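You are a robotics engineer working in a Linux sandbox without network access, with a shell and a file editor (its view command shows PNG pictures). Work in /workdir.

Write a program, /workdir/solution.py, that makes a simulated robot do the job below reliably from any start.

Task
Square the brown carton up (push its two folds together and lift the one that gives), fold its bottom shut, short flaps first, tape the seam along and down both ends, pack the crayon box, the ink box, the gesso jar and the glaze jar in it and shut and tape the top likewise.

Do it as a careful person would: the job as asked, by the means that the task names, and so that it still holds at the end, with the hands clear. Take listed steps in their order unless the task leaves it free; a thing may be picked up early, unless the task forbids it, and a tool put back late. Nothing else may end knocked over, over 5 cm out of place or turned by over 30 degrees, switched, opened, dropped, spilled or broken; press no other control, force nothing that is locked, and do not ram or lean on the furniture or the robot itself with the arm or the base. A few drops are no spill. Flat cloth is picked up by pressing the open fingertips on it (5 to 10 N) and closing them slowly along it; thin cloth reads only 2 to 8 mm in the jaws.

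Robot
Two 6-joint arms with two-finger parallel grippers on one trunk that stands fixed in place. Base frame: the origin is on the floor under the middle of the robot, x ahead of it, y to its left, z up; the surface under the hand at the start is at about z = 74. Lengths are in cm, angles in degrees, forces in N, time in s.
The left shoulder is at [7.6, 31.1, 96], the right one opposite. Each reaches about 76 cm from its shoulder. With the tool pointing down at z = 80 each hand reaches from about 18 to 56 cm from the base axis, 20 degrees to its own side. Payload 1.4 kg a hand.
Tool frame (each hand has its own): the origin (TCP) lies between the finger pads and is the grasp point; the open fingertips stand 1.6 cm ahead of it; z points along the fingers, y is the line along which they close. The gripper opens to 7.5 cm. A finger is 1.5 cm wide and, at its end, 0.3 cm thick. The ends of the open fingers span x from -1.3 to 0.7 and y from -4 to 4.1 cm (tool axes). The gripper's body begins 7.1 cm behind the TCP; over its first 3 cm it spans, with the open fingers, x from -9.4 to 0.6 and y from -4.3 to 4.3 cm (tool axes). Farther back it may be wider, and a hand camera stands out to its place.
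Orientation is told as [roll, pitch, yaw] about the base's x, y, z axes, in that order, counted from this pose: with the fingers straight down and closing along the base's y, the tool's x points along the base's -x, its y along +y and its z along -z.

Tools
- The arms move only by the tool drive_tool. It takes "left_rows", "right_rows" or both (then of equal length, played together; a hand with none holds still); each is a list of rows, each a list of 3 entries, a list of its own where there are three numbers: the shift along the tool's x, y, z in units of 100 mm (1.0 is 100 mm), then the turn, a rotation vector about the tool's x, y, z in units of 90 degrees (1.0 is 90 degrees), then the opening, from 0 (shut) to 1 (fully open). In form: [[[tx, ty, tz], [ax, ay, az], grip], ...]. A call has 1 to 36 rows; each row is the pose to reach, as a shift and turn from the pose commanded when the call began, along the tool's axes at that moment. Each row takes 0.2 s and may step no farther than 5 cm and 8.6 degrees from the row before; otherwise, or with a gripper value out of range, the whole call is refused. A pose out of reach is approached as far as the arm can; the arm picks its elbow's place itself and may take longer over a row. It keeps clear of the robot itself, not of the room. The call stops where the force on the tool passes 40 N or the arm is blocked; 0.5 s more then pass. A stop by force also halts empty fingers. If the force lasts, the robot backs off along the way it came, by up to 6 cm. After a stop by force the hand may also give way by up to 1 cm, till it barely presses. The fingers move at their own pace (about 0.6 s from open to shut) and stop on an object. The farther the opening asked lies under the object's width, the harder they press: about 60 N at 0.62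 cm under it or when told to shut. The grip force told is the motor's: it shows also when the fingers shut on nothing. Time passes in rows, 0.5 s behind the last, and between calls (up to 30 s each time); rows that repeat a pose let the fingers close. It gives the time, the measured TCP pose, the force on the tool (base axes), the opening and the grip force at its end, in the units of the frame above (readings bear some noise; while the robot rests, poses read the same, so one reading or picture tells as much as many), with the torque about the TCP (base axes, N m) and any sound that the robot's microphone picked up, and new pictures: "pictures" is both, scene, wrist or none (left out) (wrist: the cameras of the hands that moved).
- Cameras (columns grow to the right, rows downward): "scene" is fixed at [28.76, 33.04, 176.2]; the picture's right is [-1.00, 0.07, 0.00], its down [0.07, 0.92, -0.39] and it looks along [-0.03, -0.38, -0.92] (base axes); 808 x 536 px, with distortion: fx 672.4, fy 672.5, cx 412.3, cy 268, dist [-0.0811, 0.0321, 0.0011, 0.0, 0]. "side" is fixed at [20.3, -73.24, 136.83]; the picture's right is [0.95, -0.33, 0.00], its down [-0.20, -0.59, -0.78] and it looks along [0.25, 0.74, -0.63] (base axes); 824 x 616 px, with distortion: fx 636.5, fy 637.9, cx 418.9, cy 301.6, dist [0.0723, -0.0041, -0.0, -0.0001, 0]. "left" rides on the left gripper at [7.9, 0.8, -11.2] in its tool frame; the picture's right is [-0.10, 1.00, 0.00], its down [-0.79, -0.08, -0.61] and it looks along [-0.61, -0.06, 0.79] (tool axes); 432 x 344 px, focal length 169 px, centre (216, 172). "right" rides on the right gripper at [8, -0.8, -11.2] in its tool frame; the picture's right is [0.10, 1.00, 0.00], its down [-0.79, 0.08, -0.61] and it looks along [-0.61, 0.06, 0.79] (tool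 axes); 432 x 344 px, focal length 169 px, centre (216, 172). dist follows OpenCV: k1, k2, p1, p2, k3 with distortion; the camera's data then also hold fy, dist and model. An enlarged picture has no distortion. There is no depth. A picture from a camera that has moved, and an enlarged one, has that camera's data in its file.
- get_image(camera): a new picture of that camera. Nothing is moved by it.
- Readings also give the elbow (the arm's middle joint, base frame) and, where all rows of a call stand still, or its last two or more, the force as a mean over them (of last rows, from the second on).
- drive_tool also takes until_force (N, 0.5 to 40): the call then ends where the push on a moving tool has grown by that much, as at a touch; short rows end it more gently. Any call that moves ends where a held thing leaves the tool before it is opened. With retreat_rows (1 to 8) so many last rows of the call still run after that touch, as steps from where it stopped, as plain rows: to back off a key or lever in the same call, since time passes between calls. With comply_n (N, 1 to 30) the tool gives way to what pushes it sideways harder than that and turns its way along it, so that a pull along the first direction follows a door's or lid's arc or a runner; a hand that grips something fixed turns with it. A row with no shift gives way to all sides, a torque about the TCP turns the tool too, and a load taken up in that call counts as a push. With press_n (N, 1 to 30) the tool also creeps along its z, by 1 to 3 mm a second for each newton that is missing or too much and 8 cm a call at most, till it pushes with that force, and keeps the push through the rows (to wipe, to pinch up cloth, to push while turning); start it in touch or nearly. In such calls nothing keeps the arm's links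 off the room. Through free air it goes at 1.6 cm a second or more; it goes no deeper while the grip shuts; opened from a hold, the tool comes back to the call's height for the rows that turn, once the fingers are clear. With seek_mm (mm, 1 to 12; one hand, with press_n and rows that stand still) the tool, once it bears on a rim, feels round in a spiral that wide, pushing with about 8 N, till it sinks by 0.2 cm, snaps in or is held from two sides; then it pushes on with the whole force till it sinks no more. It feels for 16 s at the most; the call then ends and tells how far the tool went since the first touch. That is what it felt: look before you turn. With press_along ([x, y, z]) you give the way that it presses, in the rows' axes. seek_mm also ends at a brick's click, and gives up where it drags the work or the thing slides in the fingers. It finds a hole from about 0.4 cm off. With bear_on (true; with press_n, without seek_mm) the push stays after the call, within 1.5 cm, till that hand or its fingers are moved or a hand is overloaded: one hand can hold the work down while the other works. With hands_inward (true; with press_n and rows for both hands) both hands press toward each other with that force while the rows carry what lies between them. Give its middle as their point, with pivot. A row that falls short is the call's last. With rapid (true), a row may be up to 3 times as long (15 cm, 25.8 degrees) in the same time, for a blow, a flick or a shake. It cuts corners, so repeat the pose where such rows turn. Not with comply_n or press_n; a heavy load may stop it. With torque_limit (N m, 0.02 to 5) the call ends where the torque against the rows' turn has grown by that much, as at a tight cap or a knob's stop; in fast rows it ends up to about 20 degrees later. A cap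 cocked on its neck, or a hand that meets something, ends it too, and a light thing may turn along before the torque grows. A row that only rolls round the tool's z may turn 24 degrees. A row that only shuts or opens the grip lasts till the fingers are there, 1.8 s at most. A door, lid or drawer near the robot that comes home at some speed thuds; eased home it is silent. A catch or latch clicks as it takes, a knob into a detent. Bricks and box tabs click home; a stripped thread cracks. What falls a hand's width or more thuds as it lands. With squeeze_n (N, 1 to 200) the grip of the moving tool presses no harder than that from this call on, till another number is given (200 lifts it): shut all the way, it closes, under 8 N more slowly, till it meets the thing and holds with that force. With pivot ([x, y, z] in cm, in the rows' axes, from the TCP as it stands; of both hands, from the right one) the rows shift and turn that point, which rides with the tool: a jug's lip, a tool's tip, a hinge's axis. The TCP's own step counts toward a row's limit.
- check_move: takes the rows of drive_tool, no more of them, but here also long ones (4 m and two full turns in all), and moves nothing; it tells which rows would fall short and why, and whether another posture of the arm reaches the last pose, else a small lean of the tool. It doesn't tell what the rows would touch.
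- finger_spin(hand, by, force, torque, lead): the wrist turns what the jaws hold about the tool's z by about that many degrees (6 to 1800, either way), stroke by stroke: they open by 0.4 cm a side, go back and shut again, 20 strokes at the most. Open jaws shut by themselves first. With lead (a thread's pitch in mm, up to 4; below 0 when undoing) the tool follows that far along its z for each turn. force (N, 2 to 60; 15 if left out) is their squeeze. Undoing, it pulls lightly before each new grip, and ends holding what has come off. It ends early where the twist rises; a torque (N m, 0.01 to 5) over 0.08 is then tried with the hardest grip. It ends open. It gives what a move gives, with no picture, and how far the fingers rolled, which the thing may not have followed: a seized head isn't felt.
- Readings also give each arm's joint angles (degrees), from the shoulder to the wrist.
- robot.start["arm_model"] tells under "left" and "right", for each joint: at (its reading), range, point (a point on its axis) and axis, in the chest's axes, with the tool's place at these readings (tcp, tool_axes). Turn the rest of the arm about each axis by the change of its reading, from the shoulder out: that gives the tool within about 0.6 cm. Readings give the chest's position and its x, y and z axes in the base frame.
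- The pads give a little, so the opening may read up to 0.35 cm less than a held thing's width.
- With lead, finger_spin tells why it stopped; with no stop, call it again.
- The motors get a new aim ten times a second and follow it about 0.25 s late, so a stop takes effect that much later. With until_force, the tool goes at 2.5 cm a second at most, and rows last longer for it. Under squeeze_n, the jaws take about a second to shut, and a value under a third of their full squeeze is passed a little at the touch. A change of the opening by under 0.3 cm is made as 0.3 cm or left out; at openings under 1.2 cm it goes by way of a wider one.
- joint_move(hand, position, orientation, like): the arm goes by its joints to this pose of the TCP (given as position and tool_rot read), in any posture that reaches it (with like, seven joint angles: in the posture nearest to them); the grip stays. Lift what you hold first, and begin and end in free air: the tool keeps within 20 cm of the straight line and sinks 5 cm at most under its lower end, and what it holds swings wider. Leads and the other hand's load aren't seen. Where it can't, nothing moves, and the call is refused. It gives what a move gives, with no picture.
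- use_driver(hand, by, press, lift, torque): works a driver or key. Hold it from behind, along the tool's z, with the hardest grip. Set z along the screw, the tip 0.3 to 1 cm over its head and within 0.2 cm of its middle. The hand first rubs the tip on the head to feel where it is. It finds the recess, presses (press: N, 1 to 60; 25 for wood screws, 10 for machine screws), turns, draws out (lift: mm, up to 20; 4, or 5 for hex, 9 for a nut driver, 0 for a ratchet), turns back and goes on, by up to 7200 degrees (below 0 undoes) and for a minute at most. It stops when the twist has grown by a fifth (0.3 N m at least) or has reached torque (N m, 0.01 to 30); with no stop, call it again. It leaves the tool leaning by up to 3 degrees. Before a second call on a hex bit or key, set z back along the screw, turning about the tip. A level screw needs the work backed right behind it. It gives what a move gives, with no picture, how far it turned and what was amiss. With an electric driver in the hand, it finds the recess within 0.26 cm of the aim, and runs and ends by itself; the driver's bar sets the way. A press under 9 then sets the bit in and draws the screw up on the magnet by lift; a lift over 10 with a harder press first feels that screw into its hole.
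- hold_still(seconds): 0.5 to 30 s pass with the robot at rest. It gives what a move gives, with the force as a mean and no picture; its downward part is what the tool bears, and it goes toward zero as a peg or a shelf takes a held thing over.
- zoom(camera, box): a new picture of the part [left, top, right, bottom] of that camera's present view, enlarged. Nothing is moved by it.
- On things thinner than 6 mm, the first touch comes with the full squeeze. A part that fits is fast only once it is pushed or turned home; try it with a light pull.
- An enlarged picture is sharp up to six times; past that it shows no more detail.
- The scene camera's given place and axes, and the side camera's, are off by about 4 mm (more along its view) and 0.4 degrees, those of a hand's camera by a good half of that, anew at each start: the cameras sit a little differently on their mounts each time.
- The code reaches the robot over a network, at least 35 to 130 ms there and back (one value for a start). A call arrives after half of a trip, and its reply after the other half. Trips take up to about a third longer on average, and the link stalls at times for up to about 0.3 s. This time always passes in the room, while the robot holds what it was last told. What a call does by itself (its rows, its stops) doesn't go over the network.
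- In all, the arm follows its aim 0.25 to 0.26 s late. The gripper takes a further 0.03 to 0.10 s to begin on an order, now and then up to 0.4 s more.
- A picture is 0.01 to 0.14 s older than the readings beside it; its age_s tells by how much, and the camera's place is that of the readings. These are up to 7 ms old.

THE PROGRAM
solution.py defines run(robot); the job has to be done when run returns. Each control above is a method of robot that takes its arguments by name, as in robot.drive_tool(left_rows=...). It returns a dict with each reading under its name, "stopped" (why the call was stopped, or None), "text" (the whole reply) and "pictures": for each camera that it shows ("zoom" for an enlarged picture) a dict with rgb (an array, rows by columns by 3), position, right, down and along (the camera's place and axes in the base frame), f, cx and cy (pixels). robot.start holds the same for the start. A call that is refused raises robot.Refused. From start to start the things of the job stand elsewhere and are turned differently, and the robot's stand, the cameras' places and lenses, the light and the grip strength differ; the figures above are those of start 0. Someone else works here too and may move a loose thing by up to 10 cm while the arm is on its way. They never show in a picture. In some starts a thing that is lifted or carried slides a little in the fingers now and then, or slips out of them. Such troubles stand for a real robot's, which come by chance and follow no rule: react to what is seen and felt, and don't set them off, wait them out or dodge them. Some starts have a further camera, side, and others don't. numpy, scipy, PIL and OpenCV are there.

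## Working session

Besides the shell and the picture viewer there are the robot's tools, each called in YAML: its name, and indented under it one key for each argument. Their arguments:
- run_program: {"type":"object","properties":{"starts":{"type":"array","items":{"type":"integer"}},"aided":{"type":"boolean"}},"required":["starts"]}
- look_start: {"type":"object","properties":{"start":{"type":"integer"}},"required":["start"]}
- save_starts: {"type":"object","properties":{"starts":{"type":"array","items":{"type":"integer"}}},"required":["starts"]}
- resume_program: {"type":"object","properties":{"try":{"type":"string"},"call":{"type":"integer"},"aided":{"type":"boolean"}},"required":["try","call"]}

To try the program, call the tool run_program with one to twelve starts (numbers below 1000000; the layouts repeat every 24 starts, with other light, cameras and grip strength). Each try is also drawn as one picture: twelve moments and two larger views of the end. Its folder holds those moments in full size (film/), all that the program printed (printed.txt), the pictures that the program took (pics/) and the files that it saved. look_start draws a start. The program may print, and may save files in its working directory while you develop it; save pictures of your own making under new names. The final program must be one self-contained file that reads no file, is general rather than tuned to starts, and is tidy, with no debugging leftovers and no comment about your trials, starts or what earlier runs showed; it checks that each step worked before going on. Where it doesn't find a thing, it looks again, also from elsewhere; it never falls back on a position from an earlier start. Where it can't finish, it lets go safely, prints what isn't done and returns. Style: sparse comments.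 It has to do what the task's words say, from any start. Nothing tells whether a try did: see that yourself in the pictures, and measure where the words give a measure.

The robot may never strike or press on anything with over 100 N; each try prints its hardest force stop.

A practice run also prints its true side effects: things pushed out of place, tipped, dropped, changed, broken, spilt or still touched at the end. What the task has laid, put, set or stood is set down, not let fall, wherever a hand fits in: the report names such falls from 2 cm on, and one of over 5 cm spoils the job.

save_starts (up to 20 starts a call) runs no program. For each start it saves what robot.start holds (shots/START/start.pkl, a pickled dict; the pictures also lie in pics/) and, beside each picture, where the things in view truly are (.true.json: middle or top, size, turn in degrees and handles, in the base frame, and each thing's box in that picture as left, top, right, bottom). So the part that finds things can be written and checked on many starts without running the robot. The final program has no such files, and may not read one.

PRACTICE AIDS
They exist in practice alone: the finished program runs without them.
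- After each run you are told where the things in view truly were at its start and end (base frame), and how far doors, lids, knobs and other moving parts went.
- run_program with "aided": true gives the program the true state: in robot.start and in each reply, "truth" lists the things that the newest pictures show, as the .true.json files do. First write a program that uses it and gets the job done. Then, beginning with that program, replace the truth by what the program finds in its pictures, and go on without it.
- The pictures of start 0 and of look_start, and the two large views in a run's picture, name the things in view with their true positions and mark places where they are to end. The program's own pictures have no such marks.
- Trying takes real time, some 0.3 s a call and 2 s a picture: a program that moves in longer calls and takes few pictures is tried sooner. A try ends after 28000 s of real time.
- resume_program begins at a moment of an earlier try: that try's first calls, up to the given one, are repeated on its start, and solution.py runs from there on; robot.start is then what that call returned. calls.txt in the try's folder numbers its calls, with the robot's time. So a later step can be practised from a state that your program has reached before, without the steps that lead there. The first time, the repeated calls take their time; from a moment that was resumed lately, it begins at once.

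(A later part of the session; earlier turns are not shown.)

```bash
cd /workdir && cat src/h_tape.py src/k_job.py dev/tail.py dev/mk2.py dev/dry.py
```

```text
# ---------------------------------------------------------------- picking up and taping

# The hand on the gun's handle: the grip to turn it on the table, and the grip to work with.
TURNING = tool(HANDLE + [3.5, 0, -0.5], pitch=20)
WORKING = pose(HANDLE + [3.5, 0, -0.7], axes([sin(25), 0, -cos(25)], EX))
GUN_WEIGHT, GUN_MIDDLE = 4.8, np.array([-2.6, -1.1, 0])
ROLLER_RADIUS = 1.15


class Taper(Folder):
    def grasp(self, side, thing, grip, width, squeeze):
        """Shuts the jaws on a thing; grip() is the hand's pose for where the thing is now."""
        rig = self.rig
        rig.grip[side] = min(1.0, (width + 3.2) / SPAN)
        self.hover(thing, lambda: {side: moved(grip(), 8 * EZ)})
        T = grip()
        rig.glide({side: moved(T, 2 * EZ)}, cm=1.5)
        rig.settle({side: T}, {side: TIP}, 0.15)
        if not -0.7 < rig.jaws(side, 0.0, squeeze_n=squeeze) - width < 1.6:
            raise Trouble(f'the fingers missed the {thing.name}')

    def let_go(self, side, width, rise=8.0):
        rig = self.rig
        rig.load[side], rig.weight[side] = None, (ZERO, ZERO)
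        rig.glide({side: rig.tcp(side)}, rest=1)
        rig.jaws(side, min(1.0, (rig.width(side) + width) / SPAN))
        rig.glide({side: moved(rig.aim(side), rise * EZ)}, cm=1.5)

    def gun_at(self, x=None):
        return self.gun.frame(x) @ pose(GUN_RISE * EZ)

    def slide_gun(self, goal):
        rig, gun = self.rig, self.gun
        self.grasp('right', gun, lambda: self.gun_at() @ TURNING, 2.0, 200)
        ends = [self.gun_at() @ TURNING, self.gun_at(goal) @ TURNING]
        rig.glide(*[{'right': moved(T, 0.6 * EZ)} for T in ends], {'right': ends[1]}, cm=1, deg=4)
        gun.x = goal.copy()
        self.let_go('right', 3.2)

    def gun_dock(self):
        """A place near the gun's own from which the wrist can take the working grip."""
        gun, others = self.gun, [self.board()] + [thing.shape() for thing in self.loose]
        K = self.carton.frame()
        others.append(Block(K, [-10, -13, -20], [10, 13, 20]))
        pivot = at(self.gun_at(self.gun_home), TURNING[:3, 3])

        def dock(dx, dy, yaw):
            return np.array([*(pivot + [dx, dy, 0] - rot(EZ, yaw) @ TURNING[:3, 3])[:2], yaw, self.table])

        def room(x):
            G = self.gun_at(x)
            hands = [moved(G @ grip, up * EZ) for grip in (TURNING, WORKING) for up in (0, 9)]
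            return min(self.merit('right', hands, others, 0.7), at(G, HANDLE)[0] - self.front - 2,
                       *(block.gap(carried(G, GUN_BALLS)) - 1 for block in others))

        docks = [dock(dx, dy, yaw) for dx in (-4, -7, -10, -13, -16, 0) for dy in (0, 3) for yaw in (42, 48, 55, 62)]
        return choose(docks, room, 1.2, 'turn the tape gun')

    def hold_gun(self, held):
        self.held = held
        self.rig.load['right'] = carried(inv(held), GUN_BALLS)
        self.rig.weight['right'] = (GUN_WEIGHT * EZ, at(inv(held), GUN_MIDDLE))

    def take_gun(self):
        rig = self.rig
        if self.merit('right', [self.gun_at() @ WORKING], []) < 0.5:
            self.slide_gun(self.gun_dock())
        self.grasp('right', self.gun, lambda: self.gun_at() @ WORKING, 2.0, 200)
        self.hold_gun(WORKING)
        T = rig.aim('right')
        rig.glide({'right': moved(T, 2 * EZ)}, cm=0.4, deg=2)
        rig.glide({'right': moved(T, 9 * EZ)}, cm=1.5)

    def gauge_gun(self):
        """Measures how the gun sits in the hand, as the cameras see it."""
        T = self.rig.tcp('right')
        place = lambda x: T @ nudge([0, 0, 0, 0, x[6], 0]) @ inv(self.held) @ nudge(x[:6])
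        build = lambda x: Shape([(solid, place(x)) for solid in GUN_SOLIDS], self.carton.parts())
        views = self.look(place(np.zeros(7))[:3, 3], 20)
        x = refine(build, np.zeros(7), views, [1, 1, 1, 3, 3, 3, 4], (0.8, 0.4, 0.2, 0.1))
        note('gauge', x, build(x).quality(views), len(views))
        if build(x).quality(views)[0] < FOUND:
            raise Trouble('the tape gun is not seen in the hand')
        self.hold_gun(inv(place(x)) @ T)

    def put_gun_down(self):
        rig = self.rig
        T = self.gun_at() @ self.held
        self.travel('right', moved(T, 10 * EZ))
        rig.glide({'right': moved(T, 2 * EZ)}, cm=1.5)
        rig.glide({'right': moved(T, -0.3 * EZ)}, cm=0.4, rest=1)
        self.let_go('right', 3.2)

    def roller(self, y, z, lean, force=(0, 0)):
        """The right hand with the roller at y, z from the middle of the seam, the handle leaning the way of the tape."""
        rim = self.carton.rim()
        T = rim @ pose([0, y, z], rot(EX, -lean) @ axes(-EX, -EZ)) @ pose(-ROLLER) @ self.held
        return {'right': self.push('right', T, rim[:3, 1:3] @ force, at(inv(self.held), ROLLER))}

    def tape(self):
        """Runs tape up the right end, along the seam and down the left end, while the left hand holds the carton down."""
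        rig, carton, roller = self.rig, self.carton, self.roller
        end, top, low, press = LENGTH / 2 + BOARD + ROLLER_RADIUS, BOARD + ROLLER_RADIUS, -6.0, 5.0
        corner = TIP + 0.6 * EX
        bear = lambda T, force: {'left': self.push('left', carton.rim() @ T, -force * EZ, corner)}
        astride = lambda z, force=0.0: bear(tool([0, 5 + 0.4 * max(z - 7, 0), z], -90, 55, point=corner), force)
        aside = lambda z, force=0.0: bear(tool([6.5, 8, z], -140, 50, twist=-30, point=corner), force)

        rig.grip['left'] = 1.0
        self.hover(carton, lambda: {**astride(11), **roller(-end - 6, low, 0)})
        self.gauge_gun()
        rig.glide(astride(7), cm=1.5)
        rig.glide(astride(3, 4), astride(BOARD, 18), cm=0.7, rest=1)
        note('hold', at(inv(carton.rim()) @ rig.tcp('left'), corner))
        rig.glide(roller(-end - 1.5, low, 0), cm=1.5)
        rig.glide(roller(-end, low, 0), roller(-end, low, 0, (press, 0)), cm=0.5, deg=2, rest=2)
        rig.glide(roller(-end, -0.5, 0, (press, 0)), roller(-end, BOARD, 0, (1.5, 0)), roller(-end, top, 0), roller(-LENGTH / 2, top + 0.3, 0),
                  roller(-LENGTH / 2 + 0.5, top, 0, (0, -press)), roller(-3, top, 0, (0.5, -press)), cm=0.6, deg=2)
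        rig.glide(astride(BOARD), astride(3), cm=1.5)
        rig.grip['left'] = 0.0
        rig.glide(aside(3), cm=1.5)
        rig.glide(aside(BOARD, 4), aside(BOARD, 22), cm=0.8, rest=1)
        rig.glide(roller(4, top, 30, (0.5, -press)), roller(LENGTH / 2 - 0.5, top, 55, (0.5, -press)), cm=0.7, deg=3)
        rig.glide(roller(LENGTH / 2 + BOARD, top, 55, (1, -1.5)), roller(end + 0.3, top - 0.3, 55, (1, 0)), roller(end + 0.3, 0, 55),
                  roller(end, -1, 55, (-press, -0.5)), roller(end, low, 55, (-press, -0.5)), cm=0.6, deg=2, rest=1)
        for y, z, lean in ((0.3, 0, 55), (1.5, -1, 50), (2.5, -2, 42), (3.5, -3, 35), (4.5, -3.5, 28), (5.5, -3.5, 20), (6.5, -3.5, 12)):
            rig.glide(roller(end + y, low + z, lean), cm=0.5, deg=2)
            if 'snap' in rig.heard:
                break
        rig.glide(aside(BOARD), aside(4), cm=1.5)
        rig.glide(roller(end + y + 2, low + z, lean), cm=1.5)
        carton.x[5:] = 90
        self.taped = True


# ---------------------------------------------------------------- the job

class Job(Taper):
    def achieve(self, act, done, tries=3):
        """Repeats an action until a look shows that it has worked."""
        for _ in range(tries):
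            try:
                act()
            except Trouble as trouble:
                print(f'Trying again: {trouble}.')
                self.withdraw()
            if done():
                return
        raise Trouble('it did not work in several tries')

    def square_up(self):
        def done():
            self.inspect(corner=True)
            return abs(self.carton.x[4] - 90) < 8
        self.achieve(self.square, done)

    def tip(self):
        carton = self.carton
        depth = WIDTH + 1 if carton.lying else 2 * FLAP + HEIGHT

        def done():
            self.inspect()
            return True
        self.achieve(lambda: self.turn(self.spot(0, depth), True), done)

    def short_flaps(self):
        def done():
            self.inspect(SHORT)
            return min(self.carton.x[5 + flap] for flap in SHORT) > 50
        self.achieve(lambda: self.bend_short_flaps(122, 70), done)

    def near_flap(self):
        def done():
            self.inspect([NEAR, FAR])
            return self.carton.x[5 + NEAR] > 30
        self.achieve(lambda: self.fold_long_flap(NEAR), done)

    def far_flap(self):
        def done():
            self.inspect([NEAR, FAR])
            return self.carton.x[5 + FAR] > 30
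        self.achieve(lambda: self.fold_long_flap(FAR, self.spot(45, WIDTH + 1)), done)


STEPS = [('find the things', Job.survey), ('square the carton up', Job.square_up), ('turn its bottom up', Job.tip),
         ('fold the short bottom flaps', Job.short_flaps), ('fold the near bottom flap', Job.near_flap), ('fold the far bottom flap', Job.far_flap),
         ('take the tape gun', Job.take_gun), ('tape the bottom', Job.tape), ('put the tape gun down', Job.put_gun_down)]


# ================= development harness =================
import pickle, base64, zlib, time as _time, traceback
np.set_printoptions(suppress=True, precision=2, linewidth=200, legacy='1.25')


class Recorder:
    def __init__(self, robot, base):
        self.robot, self.count, self.Refused, self.start = robot, base, robot.Refused, robot.start
        self.truth, self.log, self.views, self.marks, self.notes = {}, [], [], {}, []
        self.time = 0
        self.take(robot.start, 'start', {})

    def take(self, r, name, kw):
        for t in r.get('truth', []):
            self.truth[t['name'].replace('brown carton ', '')] = dict(t, call=self.count)
        self.time = r.get('time', self.time)
        self.log.append(dict({k: v for k, v in r.items() if k not in ('pictures', 'truth')}, call=self.count, name=name))

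    def __getattr__(self, name):
        def call(**kw):
            r = getattr(self.robot, name)(**kw)
            self.count += 1
            self.take(r, name, kw)
            if r.get('stopped'):
                say('STOP', r['stopped'][:140])
            if 'thud' in str(r.get('heard', '')):
                say('THUD')
            return r
        return call


def keep(view, tag, extra=None):
    pic = {k: v for k, v in view.picture.items() if k != 'rgb'}
    REC.views.append(dict(pic=pic, png=cv2.imencode('.jpg', view.rgb, [1, 97])[1].tobytes(), T=view.T, robot=view.robot, tag=tag, call=REC.count, truth=dict(REC.truth), extra=extra))


def say(*a):
    REC.notes.append(' '.join(map(str, [f'#{REC.count} t{REC.time:.0f}', *[('%.2f' % x if isinstance(x, float) else x) for x in a]])))


def freeze(o, memo):
    if isinstance(o, Recorder): return ('$robot',)
    if isinstance(o, View): return ('$view', {k: v for k, v in o.picture.items() if k != 'rgb'}, o.rgb.shape)
    if isinstance(o, (Bench, Rig, Arm, Thing)):
        if id(o) in memo: return ('$ref', memo[id(o)])
        memo[id(o)] = len(memo)
        return ('$obj', type(o).__name__, memo[id(o)], {k: freeze(v, memo) for k, v in o.__dict__.items() if k not in ('solids', 'play')})
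    if isinstance(o, dict): return {k: freeze(v, memo) for k, v in o.items() if k not in ('pictures', 'truth')}
    if isinstance(o, list): return [freeze(v, memo) for v in o]
    return o


def thaw(o, memo, fresh):
    if isinstance(o, tuple) and o and isinstance(o[0], str) and o[0][0] == '$':
        if o[0] == '$robot': return REC
        if o[0] == '$view': return View(dict(o[1], rgb=np.zeros(o[2], np.uint8)))
        if o[0] == '$ref': return memo[o[1]]
        cls = Job if o[1] == 'Job' else globals()[o[1]]
        obj = memo[o[2]] = cls.__new__(cls)
        if 'name' in o[3]: obj.__dict__.update(fresh[o[3]['name']].__dict__)
        obj.__dict__.update({k: thaw(v, memo, fresh) for k, v in o[3].items() if not ('name' in o[3] and k in ('steps',))})
        return obj
    if isinstance(o, dict): return {k: thaw(v, memo, fresh) for k, v in o.items()}
    if isinstance(o, list): return [thaw(v, memo, fresh) for v in o]
    return o


def true_state(thing):
    T = REC.truth
    if thing.name == 'carton':
        out = []
        if 'left wall' in T and 'right wall' in T:
            a, b = (np.array(T[n]['centre']) for n in ('left wall', 'right wall'))
            out += ['true', (a + b) / 2, 'axis', np.array(T['left wall']['axis']), 'age', REC.count - min(T['left wall']['call'], T['right wall']['call'])]
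        if 'left wall' in T: out += ['corner', T['left wall']['now']]
        if 'brown carton' in T: out += ['yaw', T['brown carton']['yaw'], 'tilt', T['brown carton']['tilt']]
        out += [{n.replace(' flap', ''): int(t['now']) for n, t in T.items() if 'flap' in n and abs(t['now']) > 3}]
        return out
    t = T.get({'tape gun': 'red tape gun'}.get(thing.name, thing.name))
    if not t: return []
    if thing.name == 'tape gun': return ['handle', at(thing.frame(), HANDLE)[:2], 'true', np.array(t['handles'][0]), t['yaw'], t.get('tilt')]
    return ['true', np.array(t['centre']), t['yaw'], t.get('tilt')]


def instrument():
    fit, see, view, inspect = Thing.fit, Bench.see, Rig.view, Bench.inspect

    def fit2(self, *a, **k):
        x, q = fit(self, *a, **k); self.last_quality = q
        if q < FOUND: say('  poor fit', self.name, x, q)
        return x, q

    def see2(self, thing, *a, **k):
        views = see(self, thing, *a, **k)
        say('  see', thing.name, thing.x, 'q', float(thing.last_quality), len(views), *true_state(thing))
        REC.marks.setdefault('seen', []).append((REC.count, thing.name, thing.x.copy(), getattr(thing, 'lying', None), np.array(getattr(thing, 'lower', 0)), [v.call for v in views if hasattr(v, 'call')]))
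        return views

    def view2(self, camera, *a, **k):
        v = view(self, camera, *a, **k); v.call = REC.count
        if REC.keeping: keep(v, camera)
        return v
    Thing.fit, Bench.see, Rig.view = fit2, see2, view2
    globals()['note'] = lambda *a: say('   .', *[{k: np.round(v, 2) for k, v in x.items()} if isinstance(x, dict) else x for x in a])
    globals()['print'] = lambda *a: say('PRINT', *a)


def run(robot):
    global REC
    import builtins
    REC = Recorder(robot, BASE)
    instrument()
    if STATE:
        fresh = [Carton(), tape_gun(), leaflet(), box('crayon box', (10.5, 5.0, 2.4), 'blue'), box('ink box', (9.5, 4.5, 3.6), 'red'), jar('gesso jar', 'white'), jar('glaze jar', 'yellow')]
        job = thaw(pickle.loads(zlib.decompress(base64.b64decode(STATE))), {}, {t.name: t for t in fresh})
    else:
        job = Job(REC)
    t0 = _time.time()
    try:
        for k in range(FIRST, min(LAST + 1, len(STEPS))):
            REC.marks[k] = (REC.count, zlib.compress(pickle.dumps(freeze(job, {}))))
            REC.keeping = k > 0
            say('==', k, STEPS[k][0])
            STEPS[k][1](job)
            if k == 0: say('table', job.table, 'front', job.front, 'leaflet', job.leaflet.x, *[(t.name[:4], t.x[:3].round(1).tolist()) for t in [job.carton, job.gun] + job.loose])
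        REC.marks[k + 1] = (REC.count, zlib.compress(pickle.dumps(freeze(job, {}))))
        if 'extra' in globals(): extra(job)
        builtins.print('ok', REC.count, int(REC.time), int(_time.time() - t0))
    except Exception as e:
        say(traceback.format_exc()[-900:]); builtins.print('FAILED', k, repr(e))
    finally:
        pickle.dump(dict(log=REC.log, views=REC.views, marks=REC.marks), open('log.pkl', 'wb'))
        open('notes.txt', 'w').write('\n'.join(REC.notes) + '\n')
"""mk2.py LAST [RUN FIRST] [extra.py]"""
import sys,glob,pickle,base64
a=[x for x in sys.argv[1:] if not x.endswith('.py')]; ex=[x for x in sys.argv[1:] if x.endswith('.py')]
src=''.join(open(f).read() for f in sorted(glob.glob('/workdir/src/*.py')))+open('/workdir/dev/tail.py').read()+''.join('\n\n'+open(f).read() for f in ex)
last=int(a[0]); first=base=0; state=''
if len(a)>1:
    run=glob.glob(f'/workdir/runs/{a[1]}*')[0]; first=int(a[2])
    base,blob=pickle.load(open(run+'/log.pkl','rb'))['marks'][first]; state=base64.b64encode(blob).decode()
    print('resume',run.split('/')[-1],'call',base)
open('/workdir/solution.py','w').write(src+f'\nFIRST, LAST, BASE, STATE = {first}, {last}, {base}, {state!r}\n')
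compile(open('/workdir/solution.py').read(),'solution.py','exec')
"""Kinematic dry run: dry.py LAST layouts..."""
exec(open('/workdir/dev/lib.py').read())
import traceback
START=pickle.load(open('/workdir/shots/0/start.pkl','rb')); LAY=pickle.load(open('/workdir/tmp/layouts.pkl','rb'))
class Fake:
    class Refused(Exception): pass
    start=START
    def __init__(self): self.rows=0; self.calls=0
choose0=choose
def dry_job(k):
    f=Fake(); j=Job(f); rig=j.rig; j.worst={}; j.stage=0; j.trace=[]
    j.table,j.front=LAY[k]['table'],LAY[k]['front']
    for t in [j.carton,j.gun,j.leaflet]+j.loose: t.x=LAY[k]['x'][t.name].copy()
    j.gun_home=j.gun.x.copy()
    rig.sent={s:rig.arm[s].to_readings(PARK[s]) for s in SIGN}; rig.free=dict(PARK); rig.aims=dict(PARK); rig.grip=dict.fromkeys(SIGN,0.0)
    rig.tcp=lambda s:rig.free[s]; rig.fake_width={}
    rig.width=lambda s:max(rig.grip[s]*SPAN,rig.fake_width.get(s,0.3))
    rig.wait=lambda s:None
    def note(key,v,info=''):
        key=(j.stage,key)
        if key not in j.worst or v<j.worst[key][0]: j.worst[key]=(v,info)
    def play(steps,**o):
        n=len(steps); f.rows+=n+3; f.calls+=1; rig.heard='snap'*(f.calls%4==0)
        who=[fr.name for fr in traceback.extract_stack()[-5:-1]]
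        for i,step in enumerate(steps):
            for s,T in step.items():
                rig.free[s]=rig.aims[s]=T; q=rig.arm[s].joints(T); note('margin '+s[0],rig.arm[s].margin(q),[q.round().tolist(),who[-3:]])
            if i%2==0 or i==n-1:
                B={s:rig.balls(s) for s in SIGN}; note('arms',ball_gap(B['left'],B['right']),who[-2:])
                for s in step:
                    note('leaflet',j.board().gap(B[s]),who[-3:]); note('trunk',min(b.gap(B[s][:-5]) for b in TRUNK)); note('table',(B[s][14:,2]-B[s][14:,3]).min()-j.table+0.5,who[-3:])
                    if who[-2] not in ('grasp','let_go','slide_gun','settle','jaws','take_gun','put_gun_down','set_down','lift'):
                        for t in j.loose+([j.gun] if rig.load['right'] is None else []):
                            if t is not getattr(j,'carrying',None): note(t.name[:4],j.shapes(t).gap(B[s]),who[-3:])
        j.trace.append((j.stage,dict(rig.free),dict(rig.grip),j.carton.x.copy()))
    cache={}
    def shapes(t):
        key=(t.name,tuple(t.x))
        if key not in cache: cache[key]=t.shape()
        return cache[key]
    j.shapes=shapes
    rig.play=play; j.see=lambda *a,**k:[]; j.look=lambda *a,**k:[]
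    j.inspect=lambda *a,**k:j.look_round(j.carton.shape().middle,28)
    j.fake=f; j.gauge_gun=lambda:None
    grasp=j.grasp
    def grasp2(side,thing,grip,width,squeeze):
        rig.fake_width[side]=width; grasp(side,thing,grip,width,squeeze)
    let_go=j.let_go
    def let_go2(side,*a,**k):
        let_go(side,*a,**k); rig.fake_width[side]=0.3
    j.grasp,j.let_go=grasp2,let_go2
    def choose2(options,merit,enough,what):
        o=choose0(options,merit,enough,what)
        if what!='look': note(what,merit(o),np.round(np.hstack(o),1).tolist() if not isinstance(o,np.ndarray) or o.ndim==1 else '')
        return o
    globals()['choose']=choose2
    # no softness here: the aim is the pose
    for s in SIGN: rig.arm[s].pushing=lambda T,*l:T
    j.achieve=lambda act,done,**k:(act(),done())
    return j
def report(j,limits={'margin l':6,'margin r':6,'arms':1.5,'table':0.3}):
    for (st,key),(v,info) in j.worst.items():
        if v<limits.get(key,0.3): print('    stage',st,key,'%.1f'%v,info)
if __name__=='__main__':
    last=int(sys.argv[1])
    for k in map(int,sys.argv[2:] or LAY):
        j=dry_job(k); t0=time.time()
        if os.path.exists('/workdir/dev/dry_patch.py'): exec(open('/workdir/dev/dry_patch.py').read())
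        try:
            for j.stage in range(1,min(last+1,len(STEPS))): STEPS[j.stage][1](j)
        except Trouble as e: print('  TROUBLE',j.stage,e)
        print(k,'calls',j.fake.calls,'time %.0f'%(j.fake.rows*0.2),'cpu %.0f'%(time.time()-t0),j.carton.x[:3]); report(j)
```

```bash
cd /workdir && cat src/b_view.py src/d_calibrate.py; cat dev/nt.sh dev/lg.py dev/ov.py dev/ed.py dev/lib.py dev/harvest.py dev/h_step.py tmp/h1.py; nproc; ls runs | tail -20
```

```text
# ---------------------------------------------------------------- pictures

# Ranges of hue (degrees), saturation and value.
COLOURS = {'card': ((24, 46), (60, 190), (25, 300)), 'mat': ((105, 180), (25, 140), (40, 300)),
           'blue': ((198, 268), (30, 300), (20, 300)), 'red': ((-40, 14), (45, 300), (25, 300)),
           'yellow': ((38, 64), (120, 300), (90, 300)), 'white': ((-99, 400), (-99, 32), (195, 300)),
           'tape': ((20, 44), (110, 300), (20, 300)), 'dark': ((-99, 400), (-99, 300), (-99, 105))}


class View:
    """A picture with its camera, and the balls that stand for the robot in it."""

    def __init__(self, picture, T=None, robot=np.zeros((0, 4))):
        self.picture, self.robot = picture, robot
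        self.rgb = np.ascontiguousarray(picture['rgb'], np.uint8)
        self.size = np.array(self.rgb.shape[1::-1])
        self.T = pose(picture['position'], axes(picture['along'], np.array(picture['right']))) if T is None else T
        self.eye = self.T[:3, 3]
        self.K = np.array([[picture['f'], 0, picture['cx'] - 0.5], [0, picture.get('fy', picture['f']), picture['cy'] - 0.5], [0, 0, 1]])
        self.dist = np.array(picture.get('dist', np.zeros(5)), float)
        self.cache = {}

    def at(self, T):
        return View(self.picture, T, self.robot)

    def scale(self, p):
        return self.K[0, 0] / norm(p - self.eye)

    def pixels(self, P):
        Q = (np.asarray(P) - self.eye) @ self.T[:3, :3]
        depth = np.maximum(Q[..., 2], 1e-3)
        x, y = Q[..., 0] / depth, Q[..., 1] / depth
        if self.dist.any():
            k1, k2, p1, p2, k3 = self.dist
            r2 = np.minimum(x * x + y * y, 1.5)
            gain = 1 + r2 * (k1 + r2 * (k2 + r2 * k3))
            x, y = x * gain + 2 * p1 * x * y + p2 * (r2 + 2 * x * x), y * gain + p1 * (r2 + 2 * y * y) + 2 * p2 * x * y
        return np.stack([x * self.K[0, 0] + self.K[0, 2], y * self.K[1, 1] + self.K[1, 2]], -1)

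    def rays(self, uv):
        """Directions in the camera's own axes."""
        flat = cv2.undistortPoints(np.asarray(uv, float).reshape(-1, 1, 2), self.K, self.dist).reshape(-1, 2)
        return unit(np.column_stack([flat, np.ones(len(flat))]))

    def unhidden(self):
        """1 where the robot does not cover the picture."""
        if 'unhidden' not in self.cache:
            width, height = self.size // 4
            rays = self.rays(np.mgrid[:height, :width][::-1].reshape(2, -1).T * 4 + 1.5) @ self.T[:3, :3].T
            to = self.robot[:, :3] - self.eye
            far = norm(to) > self.robot[:, 3] + 2.5
            limit = np.sqrt(1 - ((self.robot[far, 3] + 0.3) / norm(to[far])) ** 2)
            free = (rays @ unit(to[far]).T < limit).all(1).reshape(height, width)
            self.cache['unhidden'] = cv2.resize(free.astype(np.float32), tuple(self.size))
        return self.cache['unhidden']

    def colour(self, name):
        """From -1 to 1: how well each pixel has that colour; 0 where the robot is in the way."""
        if name not in self.cache:
            hsv = cv2.cvtColor(cv2.GaussianBlur(self.rgb, (0, 0), 1.0), cv2.COLOR_RGB2HSV).astype(np.float32)
            hsv[..., 0] = (2 * hsv[..., 0] + 60) % 360 - 60
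            low, high = np.array(COLOURS[name], np.float32).T
            depth = np.minimum(hsv - low, high - hsv) / np.float32([4, 12, 12])
            self.cache[name] = np.clip(depth.min(2), -1, 1) * self.unhidden()
        return self.cache[name]

    def edges(self, blur):
        """Edges as the cosine and sine of twice their direction, spread by `blur` pixels."""
        if 'edges' not in self.cache:
            smooth = cv2.GaussianBlur(self.rgb.astype(np.float32), (0, 0), 1.1)
            dx, dy = cv2.Sobel(smooth, -1, 1, 0), cv2.Sobel(smooth, -1, 0, 1)
            channel = (dx ** 2 + dy ** 2).argmax(2)[..., None]
            dx, dy = (np.take_along_axis(d, channel, 2)[..., 0] for d in (dx, dy))
            strength, angle = cv2.cartToPolar(dx, dy)
            ridge = cv2.Canny(np.int16(4 * dx), np.int16(4 * dy), 20, 40, L2gradient=True) > 0
            weight = ridge * strength ** 2 / (strength ** 2 + 22 ** 2) / np.maximum(abs(np.cos(angle)), abs(np.sin(angle)))
            self.cache['edges'] = -np.dstack([np.cos(2 * angle), np.sin(2 * angle)]) * (weight * self.unhidden())[..., None]
        blur = max(1.0, round(2 * blur) / 2)
        if blur not in self.cache:
            spread = cv2.GaussianBlur(self.cache['edges'], (0, 0), blur) * (2.5 * blur)
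            self.cache[blur] = (spread / (1 + norm(spread) ** 4)[..., None] ** 0.25).astype(np.float32)
        return self.cache[blur]

    def sample(self, layer, P):
        return cv2.remap(layer, self.pixels(P).astype(np.float32), None, cv2.INTER_LINEAR)


class Solid:
    """A convex prism with points strewn along its edges and over its ends."""

    def __init__(self, outline, z0, z1, colour, step):
        A = np.array(outline, float)
        D = np.roll(A, -1, 0) - A
        out = unit(np.column_stack([D[:, 1], -D[:, 0], np.zeros(len(A))]))
        self.planes = np.vstack([np.column_stack([out, -(out[:, :2] * A).sum(1)]), [0, 0, 1, -z1], [0, 0, -1, z0]])
        lines = [(np.r_[a, z], np.r_[d, 0]) for a, d in zip(A, D) for z in (z0, z1)]
        if len(A) == 4:
            lines += [(np.r_[a, z0], (z1 - z0) * EZ) for a in A]
        edges = [(a + s * d, unit(d)) for a, d in lines for n in [round(norm(d) / step + 0.1)] for s in (np.arange(n) + 0.5) / n]
        self.edges, self.along = np.array(edges).transpose(1, 0, 2)
        low, high = A.min(0), A.max(0)
        counts = np.ceil((high - low) / (2 * step)).astype(int)
        grid = low + (high - low) * (np.array(list(np.ndindex(*counts))) + 0.5) / counts
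        grid = grid[(grid @ self.planes[:-2, :2].T + self.planes[:-2, 3] < -0.1).all(1)]
        self.faces = np.array([np.r_[p, z] for p in grid for z in (z0, z1)] if colour else []).reshape(-1, 3)
        self.colour = colour


def slab(low, high, colour, step):
    return Solid([low[:2], (high[0], low[1]), high[:2], (low[0], high[1])], low[2], high[2], colour, step)


def drum(middle, radius, z0, z1, colour, step):
    turns = np.linspace(0, 360, max(8, round(6 * radius / step)), endpoint=False)
    return Solid(np.array(middle) + radius * np.column_stack([cos(turns), sin(turns)]), z0, z1, colour, step)


class Shape:
    """Placed solids, to be compared with pictures."""

    def __init__(self, parts, screens=()):
        self.edges = np.vstack([at(T, solid.edges) for solid, T in parts])
        self.along = np.vstack([solid.along @ T[:3, :3].T for solid, T in parts])
        self.faces = np.vstack([at(T, solid.faces) for solid, T in parts])
        self.colours = np.array([solid.colour for solid, _ in parts for _ in solid.faces])
        planes = [solid.planes @ inv(T) for solid, T in [*parts, *screens]]
        self.planes, self.firsts = np.vstack(planes), np.cumsum([0] + [len(p) for p in planes[:-1]])
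        self.middle = self.edges.mean(0)

    def gap(self, balls):
        outside = self.planes[:, :3] @ balls[:, :3].T + self.planes[:, 3:]
        return (np.maximum.reduceat(outside, self.firsts) - balls[:, 3]).min()

    def visible(self, P, eye):
        outside = self.planes[:, :3] @ P.T + self.planes[:, 3:] + 0.04
        rate = self.planes[:, :3] @ (eye - P).T
        reach = -outside / np.where(rate == 0, 1e-9, rate)
        enter = np.maximum.reduceat(np.where(rate < 0, reach, 0), self.firsts)
        leave = np.minimum.reduceat(np.where(rate >= 0, reach, 1), self.firsts)
        return (np.maximum(enter, 0) >= np.minimum(leave, 1)).all(0)

    def compare(self, view, blur, shifts=np.zeros((1, 3))):
        """For each shift: the match of edges, that of colours, and the share of the shape that is in sight."""
        edge, colour, sight = np.zeros((3, len(shifts)))
        seen = self.visible(self.edges, view.eye)
        if seen.any():
            P, scale = self.edges[seen], view.scale(self.middle)
            run = (view.pixels(P + 0.01 * self.along[seen]) - view.pixels(P)) / (0.01 * scale)
            angle, weight = 2 * np.arctan2(run[:, 1], run[:, 0]), np.minimum(1, 1.5 * norm(run)) / len(self.edges)
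            found = view.sample(view.edges(blur * scale), P + shifts[:, None])
            edge = found[..., 0] @ (np.cos(angle) * weight) + found[..., 1] @ (np.sin(angle) * weight)
            sight = view.sample(view.unhidden(), P + shifts[:, None]) @ weight
        seen = self.visible(self.faces, view.eye)
        for name in set(self.colours[seen]):
            P = self.faces[seen & (self.colours == name)]
            colour = colour + view.sample(view.colour(name), P + shifts[:, None]).sum(1) / len(self.faces)
        return np.array([edge, colour, sight])

    def score(self, views, blur, shifts=np.zeros((1, 3))):
        return sum([1, 0.5, -0.15] @ self.compare(view, blur, shifts) * min(1, view.scale(self.middle) / 7) for view in views)

    def quality(self, views):
        """The share of the edges in sight that is found, likewise of the colour, and how much is in sight."""
        edge, colour, sight = sum(self.compare(view, 0.15)[:, 0] for view in views)
        return edge / max(sight, 1e-3), colour / max(sight, 1e-3), sight


def clearest(shape, views, count):
    worth = lambda view: shape.compare(view, 0.4)[2, 0] * min(view.scale(shape.middle), 9) * unit(view.eye - shape.middle)[2]
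    return sorted(views, key=worth, reverse=True)[:count]


def sweep(build, guess, views, reach, turn, turn_step):
    """The best place (x, y, yaw, ...) on a grid round the guess."""
    line = np.arange(-round(reach / 0.7), round(reach / 0.7) + 1) * 0.7
    shifts = np.array([(x, y, 0) for x in line for y in line if x * x + y * y <= (reach + 0.5) ** 2])
    best = (-np.inf, None)
    for yaw in np.arange(-round(turn / turn_step), round(turn / turn_step) + 1) * turn_step:
        x = np.array(guess, float)
        x[2] += yaw
        scores = build(x).score(views, 0.5, shifts)
        x[:2] += shifts[scores.argmax(), :2]
        best = max(best, (scores.max(), x), key=lambda entry: entry[0])
    return best[1]


def refine(build, guess, views, steps, blurs=(0.4, 0.2, 0.1)):
    """Climbs to the best match, one parameter at a time; a step of 0 leaves a parameter alone."""
    x = np.array(guess, float)
    for blur in blurs:
        best = build(x).score(views, blur)[0]
        for size in (blur, blur / 2):
            for _ in range(5):
                before = best
                for move in np.diag(np.array(steps, float) * size)[np.flatnonzero(steps)]:
                    for trial in (x + move, x - move):
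                        score = build(trial).score(views, blur)[0]
                        if score > best:
                            best, x = score, trial
                            break
                if best == before:
                    break
    return x


def colour_plan(views, name, z):
    """How far the views agree on a colour at height z, on a grid of 1 cm. Also gives the grid's points."""
    X, Y = np.mgrid[15:95, -80:50]
    P = np.dstack([X, Y, np.full(X.shape, z)])
    steep = [np.clip(-unit(P - view.eye)[..., 2], 0, 1) ** 2 for view in views]
    votes = sum(view.sample(view.colour(name), P) * w for view, w in zip(views, steep))
    voters = sum(view.sample(view.unhidden(), P) * w for view, w in zip(views, steep))
    return (votes + voters) / 2 / (voters + 0.1), P[..., :2]


# ---------------------------------------------------------------- calibration

# Varied postures from which the hand cameras see the table.
POSTURES = {
    'left': [(30, 11, 105, 45, 108, 15), (36, 4, 101, 42, 96, -29), (5, -9, 109, 66, 56, -72), (15, 14, 88, 45, 58, -93),
             (17, 17, 113, 34, 64, -88), (-7, -7, 147, 24, 37, -106), (73, 22, 83, 48, 117, -78), (69, 8, 86, 67, 101, -106),
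             (18, 24, 76, 59, 52, 42), (1, 24, 68, 62, 57, 66), (45, 30, 94, 30, 77, 73)],
    'right': [(8, 18, 113, 59, 118, 16), (-34, 4, 136, 6, 65, 33), (-18, 12, 125, -4, 83, 11), (-47, -17, 114, 72, 44, -13),
              (0, -25, 137, 23, 86, 55), (15, 7, 78, 70, 112, 106), (37, 51, 51, 69, 124, 93), (7, 13, 123, -5, 95, 104),
              (30, 44, 54, 65, 84, -36), (35, 38, 82, 45, 83, -80), (-12, 0, 96, 56, 49, -81)]}
# Expected errors: joint offsets, camera mount and stand of each arm, then the scene camera.
ARM_SPREAD = [1.5, 1.5, 1.5, 3, 3, 4] + [0.15] * 6 + [0.6, 0.6, 0.3, 0.3, 0.3, 0.01]
SPREAD = np.array(ARM_SPREAD * 2 + [0.3, 0.3, 0.5, 0.25, 0.25, 0.25])
OWN_FINGERS = np.array([(0.5, 0.41), (0.61, 0.62), (0.72, 0.7), (0.72, 0.84), (0.65, 1), (0.35, 1), (0.29, 0.84), (0.29, 0.68), (0.39, 0.62)])


def features(view, on_hand):
    mask = np.full(view.rgb.shape[:2], 255, np.uint8)
    if on_hand:
        cv2.fillPoly(mask, [(OWN_FINGERS * view.size).astype(np.int32)], 0)
    keys, marks = cv2.SIFT_create(contrastThreshold=0.02).detectAndCompute(cv2.cvtColor(view.rgb, cv2.COLOR_RGB2GRAY), mask)
    if len(keys) < 2:
        return np.zeros((2, 3)), np.zeros((2, 128)), np.zeros(2)
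    sizes = np.degrees([key.size / view.K[0, 0] for key in keys])
    return view.rays(np.array([key.pt for key in keys]) - 0.25), np.sqrt(marks / marks.sum(1, keepdims=True)), sizes


def matches(shots):
    """For each feature seen twice: both pictures, both rays and the noise to expect."""
    found, pairs = [features(view, camera in SIGN) for camera, view in shots], []
    for i, j in product(range(len(shots)), repeat=2):
        if j < i and norm(shots[i][1].eye - shots[j][1].eye) > 4:
            (rays_i, marks_i, sizes_i), (rays_j, marks_j, sizes_j) = found[i], found[j]
            likeness = marks_i @ marks_j.T
            best = likeness.argmax(1)
            second, first = np.sqrt(np.maximum(2 - 2 * np.partition(likeness, -2)[:, -2:], 0)).T
            good = np.flatnonzero((first < 0.75 * second) & (likeness.argmax(0)[best] == np.arange(len(best))))
            if len(good) >= 6:
                pairs.append((np.full(len(good), i), np.full(len(good), j), rays_i[good], rays_j[best[good]],
                              0.06 + 0.02 * np.maximum(sizes_i[good], sizes_j[best[good]])))
    if not pairs:
        raise Trouble('the cameras have nothing in common to calibrate by')
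    return [np.concatenate(column) for column in zip(*pairs)]


def miss(A, B, rays_a, rays_b):
    """By what angle each pair of rays fails to meet."""
    a, b = np.einsum('nij,nj->ni', A[:, :3, :3], rays_a), np.einsum('nij,nj->ni', B[:, :3, :3], rays_b)
    across = unit(B[:, :3, 3] - A[:, :3, 3])
    na, nb = np.cross(across, a), np.cross(across, b)
    return np.degrees((na * b).sum(1) / np.sqrt(norm(na) ** 2 + norm(nb) ** 2 + 1e-3))


def adjust(cameras, pairs):
    """The errors under which most rays meet, and how many do. `cameras` gives the pictures' poses for given errors."""
    x, step = np.zeros(len(SPREAD)), 1e-3
    C = cameras(x)
    near = abs(miss(C[pairs[0]], C[pairs[1]], pairs[2], pairs[3])) < 9
    i, j, rays_i, rays_j, noise = (column[near] for column in pairs)
    nudges, rows = [nudge(d * step) for d in np.eye(6)], np.arange(len(i))
    for scale in np.repeat([2, 0.6, 0.2, 0.1], 4):
        C = cameras(x)
        error = miss(C[i], C[j], rays_i, rays_j)
        by_camera = np.zeros((len(i), len(C), 6))
        for k, N in enumerate(nudges):
            by_camera[rows, i, k] = miss((C @ N)[i], C[j], rays_i, rays_j) - error
            by_camera[rows, j, k] = miss(C[i], (C @ N)[j], rays_i, rays_j) - error
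        changes = [np.linalg.inv(C) @ cameras(x + d * step) for d in np.eye(len(x))]
        by_error = np.array([np.column_stack([D[:, :3, 3], rotvec(D[:, :3, :3])]).ravel() for D in changes])
        J = by_camera.reshape(len(i), -1) @ by_error.T / step ** 2
        spread = np.maximum(noise, scale)
        weight = 0.3 / (spread * (1 + (error / spread) ** 2)) ** 2
        x = x - np.linalg.solve(J.T @ (J * weight[:, None]) + np.diag(SPREAD ** -2), J.T @ (weight * error) + x / SPREAD ** 2)
    C = cameras(x)
    return x, int((abs(miss(C[i], C[j], rays_i, rays_j)) < 2 * noise).sum())


def calibrate(rig, blocks):
    """Finds the errors of arms and cameras from features seen in several pictures. Returns the corrected views."""
    shots, readings = [], []
    rig.grip = dict.fromkeys(SIGN, 0.0)
    for side in SIGN:
        rig.travel(side, PARK[side], blocks)
    for side in SIGN:
        for T in [rig.arm[side].place(np.array(q, float)) for q in POSTURES[side]]:
            rig.travel(side, T, blocks)
            shots.append((side, rig.view(side)))
            readings.append(rig.reading(side))
        rig.travel(side, PARK[side], blocks)
    shots += [('scene', rig.view('scene')), ('scene', rig.view('scene', np.array([52, -12, 76]), 36))]
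    seen = [(side, rig.arm[side].ideal_joints(T)) for (side, _), T in zip(shots, readings)]
    seen = [(side, q + rig.arm[side].sag(q)) for side, q in seen]

    def cameras(x):
        for side, part in zip(SIGN, (x[:18], x[18:36])):
            rig.arm[side].calibrate(part)
        rig.scene_error = nudge(x[36:])
        hands = [rig.arm[side].place(q + rig.arm[side].offsets) @ rig.mount[side] @ rig.arm[side].mount for side, q in seen]
        return np.array(hands + [rig.camera_pose('scene')] * 2)

    x, agreeing = adjust(cameras, matches(shots))
    rig.aims.clear()
    if agreeing < 300:
        raise Trouble('arms and cameras could not be calibrated')
    return [View(view.picture, T, carried(T @ inv(view.T), view.robot) if camera in SIGN else view.robot)
            for (camera, view), T in zip(shots, cameras(x))]


#!/bin/bash
# nt.sh RUN [tail]
for f in /workdir/runs/$1*/notes.txt; do echo "== $f" | sed 's#/workdir/runs/##'; grep -v 'poor fit\|\. touch \|\. settled\|t0 == 0' $f | sed 's/axis \[[^]]*\] //; s/  */ /g; s/ bottom/B/g; s/ top/T/g; s/see carton/c/; s/ tilt [0-9]*//; s/ age 0//; s/\. / /g; s/'"'"'//g' | cut -c1-${W:-200} | tail -${2:-100}; done
import sys,pickle,glob,numpy as np
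run=glob.glob(f'/workdir/runs/{sys.argv[1]}*')[0]; L=pickle.load(open(run+'/log.pkl','rb'))['log']
f=lambda v:'['+' '.join('%.1f'%x for x in v)+']'
for r in L:
    if int(sys.argv[2])<=r['call']<=int(sys.argv[3]) and 'left_position' in r:
        print(r['call'],'t%.0f'%r['time'],*[f"{s[0].upper()} {f(r[s+'_position'])} F{f(r.get(s+'_mean force',r[s+'_contact_force']))} w{r[s+'_grip_width']}"+(f" q{f(r[s+'_joint angles'])}" if len(sys.argv)>5 else '') for s in ('left','right') if len(sys.argv)<5 or s[0] in sys.argv[4]],r.get('heard') or '',(r['stopped'] or '')[:40])
"""ov.py RUN CALL [true flaps F R N L]: the views of the see() that ended at that call, with the fitted carton."""
exec(open('/workdir/dev/lib.py').read())
L,V=load(sys.argv[1]); ims=[]
for call in map(int,sys.argv[2].split(',')):
    s=[m for m in L['marks']['seen'] if m[0]==call][-1]
    t={'carton':Carton,'tape gun':tape_gun}.get(s[1],lambda:{b.name:b for b in [box('crayon box', (10.5, 5.0, 2.4), 'blue'), box('ink box', (9.5, 4.5, 3.6), 'red'),jar('gesso jar', 'white'), jar('glaze jar', 'yellow')]}[s[1]])()
    t.x=s[2].copy()
    if s[1]=='carton': t.lying,t.lower=s[3],s[4]
    for v in V:
        if v.call in s[5]:
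            sh=t.shape()
            if 'raw' in sys.argv: sh.edges=np.array([sh.edges.min(0),sh.edges.max(0)]); sh.visible=lambda P,e:np.ones(len(P),bool); im=Image.fromarray(v.rgb).resize((640,480))
            else: im=overlay(v,[sh])
            ims.append(im.resize((480,360)))
W=Image.new('RGB',(480*3,360*((len(ims)+2)//3)))
for i,im in enumerate(ims): W.paste(im,(480*(i%3),360*(i//3)))
W.save('/workdir/tmp/ov.png')
def sub(p,a,b,n=1):
    p='/workdir/src/'+p if '/' not in p else p
    s=open(p).read(); assert s.count(a)==n,(p,a,s.count(a)); open(p,'w').write(s.replace(a,b))
def between(p,a,b,new):
    p='/workdir/src/'+p if '/' not in p else p
    s=open(p).read(); i=s.index(a); j=s.index(b,i+1) if b else len(s); open(p,'w').write(s[:i]+new+s[j:])
import glob,os,sys,pickle,time,json
for f in sorted(glob.glob('/workdir/src/*.py')): exec(compile(open(f).read(),f,'exec'))
from PIL import Image, ImageDraw
sys.path.insert(0,'/workdir/tmp')
from mont import mont
np.set_printoptions(suppress=True, precision=2, linewidth=200)
def load(run):
    run=glob.glob(f'/workdir/runs/{run}*')[0] if not run.startswith('/') else run
    L=pickle.load(open(run+'/log.pkl','rb')); V=[]
    for d in L['views']:
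        v=View(dict(d['pic'],rgb=cv2.imdecode(np.frombuffer(d['png'],np.uint8),1)),d['T'],d['robot']); v.tag,v.call,v.truth=d['tag'],d['call'],d['truth']; v.extra=d.get('extra'); V.append(v)
    return L,V
def plan_rgb(v,T,x0,x1,y0,y1,step):
    X,Y=np.meshgrid(np.arange(x0,x1,step),np.arange(y1,y0,-step))
    uv=v.pixels(at(T,np.dstack([X,Y,0*X]))).astype(np.float32)
    return cv2.remap(v.rgb,uv[...,0],uv[...,1],cv2.INTER_CUBIC)
def gridded(img,x0,y1,step,every=2):
    im=Image.fromarray(img); d=ImageDraw.Draw(im,'RGBA')
    for x in range(int(np.ceil(x0/every))*every,int(x0+img.shape[1]*step),every):
        c=(x-x0)/step; d.line([c,0,c,im.height],fill=(255,255,0,70)); d.text((c+2,2),f'{x}',fill=(0,0,255))
    for y in range(int(y1//every)*every,int(y1-img.shape[0]*step),-every):
        r=(y1-y)/step; d.line([0,r,im.width,r],fill=(255,255,0,70)); d.text((2,r),f'{y}',fill=(0,0,255))
    return im
def overlay(v,shapes,margin=25,crop=True,colour=(255,0,255)):
    im=Image.fromarray(v.rgb); U=[v.pixels(s.edges[s.visible(s.edges,v.eye)]) for s in shapes]; A=np.vstack(U)
    lo=np.maximum(A.min(0)-margin,0) if crop else np.zeros(2); hi=np.minimum(A.max(0)+margin,v.size) if crop else v.size
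    if (hi-lo).min()<8: lo,hi=np.zeros(2),v.size
    m=(lo+hi)/2; h=max((hi-lo)[0]/4,(hi-lo)[1]/3); lo=np.round(m-[2*h,1.5*h]); hi=np.round(m+[2*h,1.5*h])
    k=640/(hi-lo)[0]; im=im.crop((*lo,*hi)).resize((640,480),Image.BICUBIC); d=ImageDraw.Draw(im)
    for u in A: c=(u+0.5-lo)*k; d.ellipse([*(c-1.1),*(c+1.1)],fill=colour)
    return im
import pickle,glob,zlib,re
LAY=pickle.load(open('/workdir/tmp/layouts.pkl','rb'))
for f in sorted(glob.glob('/workdir/runs/0[5-9]*/log.pkl')+glob.glob('/workdir/runs/1*/log.pkl')):
    k=int(re.search(r'start(\d+)',f).group(1))%24
    if k in LAY: continue
    m=pickle.load(open(f,'rb'))['marks']
    if 1 not in m: continue
    j=pickle.loads(zlib.decompress(m[1][1]))[3]
    LAY[k]=dict(table=j['table'],front=j['front'],x={t[3]['name']:t[3]['x'] for t in [j['carton'],j['gun'],j['leaflet']]+j['loose']}); print('new',k)
pickle.dump(dict(sorted(LAY.items())),open('/workdir/tmp/layouts.pkl','wb'))
def stepwise(job, every=3):
    """Plays long paths in pieces, with the truth after each."""
    rig = job.rig; play = rig.play
    def play2(paths, **o):
        n = max(map(len, paths.values()))
        if n <= every or len(paths) < 2: return play(paths, **o)
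        paths = {s: p + p[-1:] * (n - len(p)) for s, p in paths.items()}
        for i in range(0, n, every):
            play({s: p[i:i + every] for s, p in paths.items()}, **o)
            rig.view('scene', job.carton.shape().middle, 25)
            T = REC.truth
            try:
                c = lambda n: np.array(T[n]['centre'])
                z = -np.array(T['left wall']['axis']); y = unit(c('left wall') - c('right wall')); K = pose((c('left wall') + c('right wall')) / 2, axes(z, np.cross(y, z)))
                say('  step', i, *[at(inv(K) @ rig.tcp(s), LEAD[s]) for s in SIGN], K[:3, 3], 'y', y, T['left wall']['now'], *[np.array(rig.now[s + '_contact_force']) for s in SIGN], REC.count - T['right wall']['call'])
            except KeyError as e: say(e)
    rig.play = play2

_ach = Job.achieve
def ach(self, act, done, tries=3):
    if act == self.square: return _ach(self, act, done, tries)
    act(); x = self.carton.x.copy(); say('done', done()); self.carton.x[5:] = x[5:]
Job.achieve = ach
2
043_start30
043_start31
043_start32
043_start33
043_start34
043_start35
044_start42
044_start48
044_start56
045_start56
046_start56
047_start24
047_start25
047_start26
047_start28
048_start28
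049_start24
050_start27
050_start29
050_start32
```

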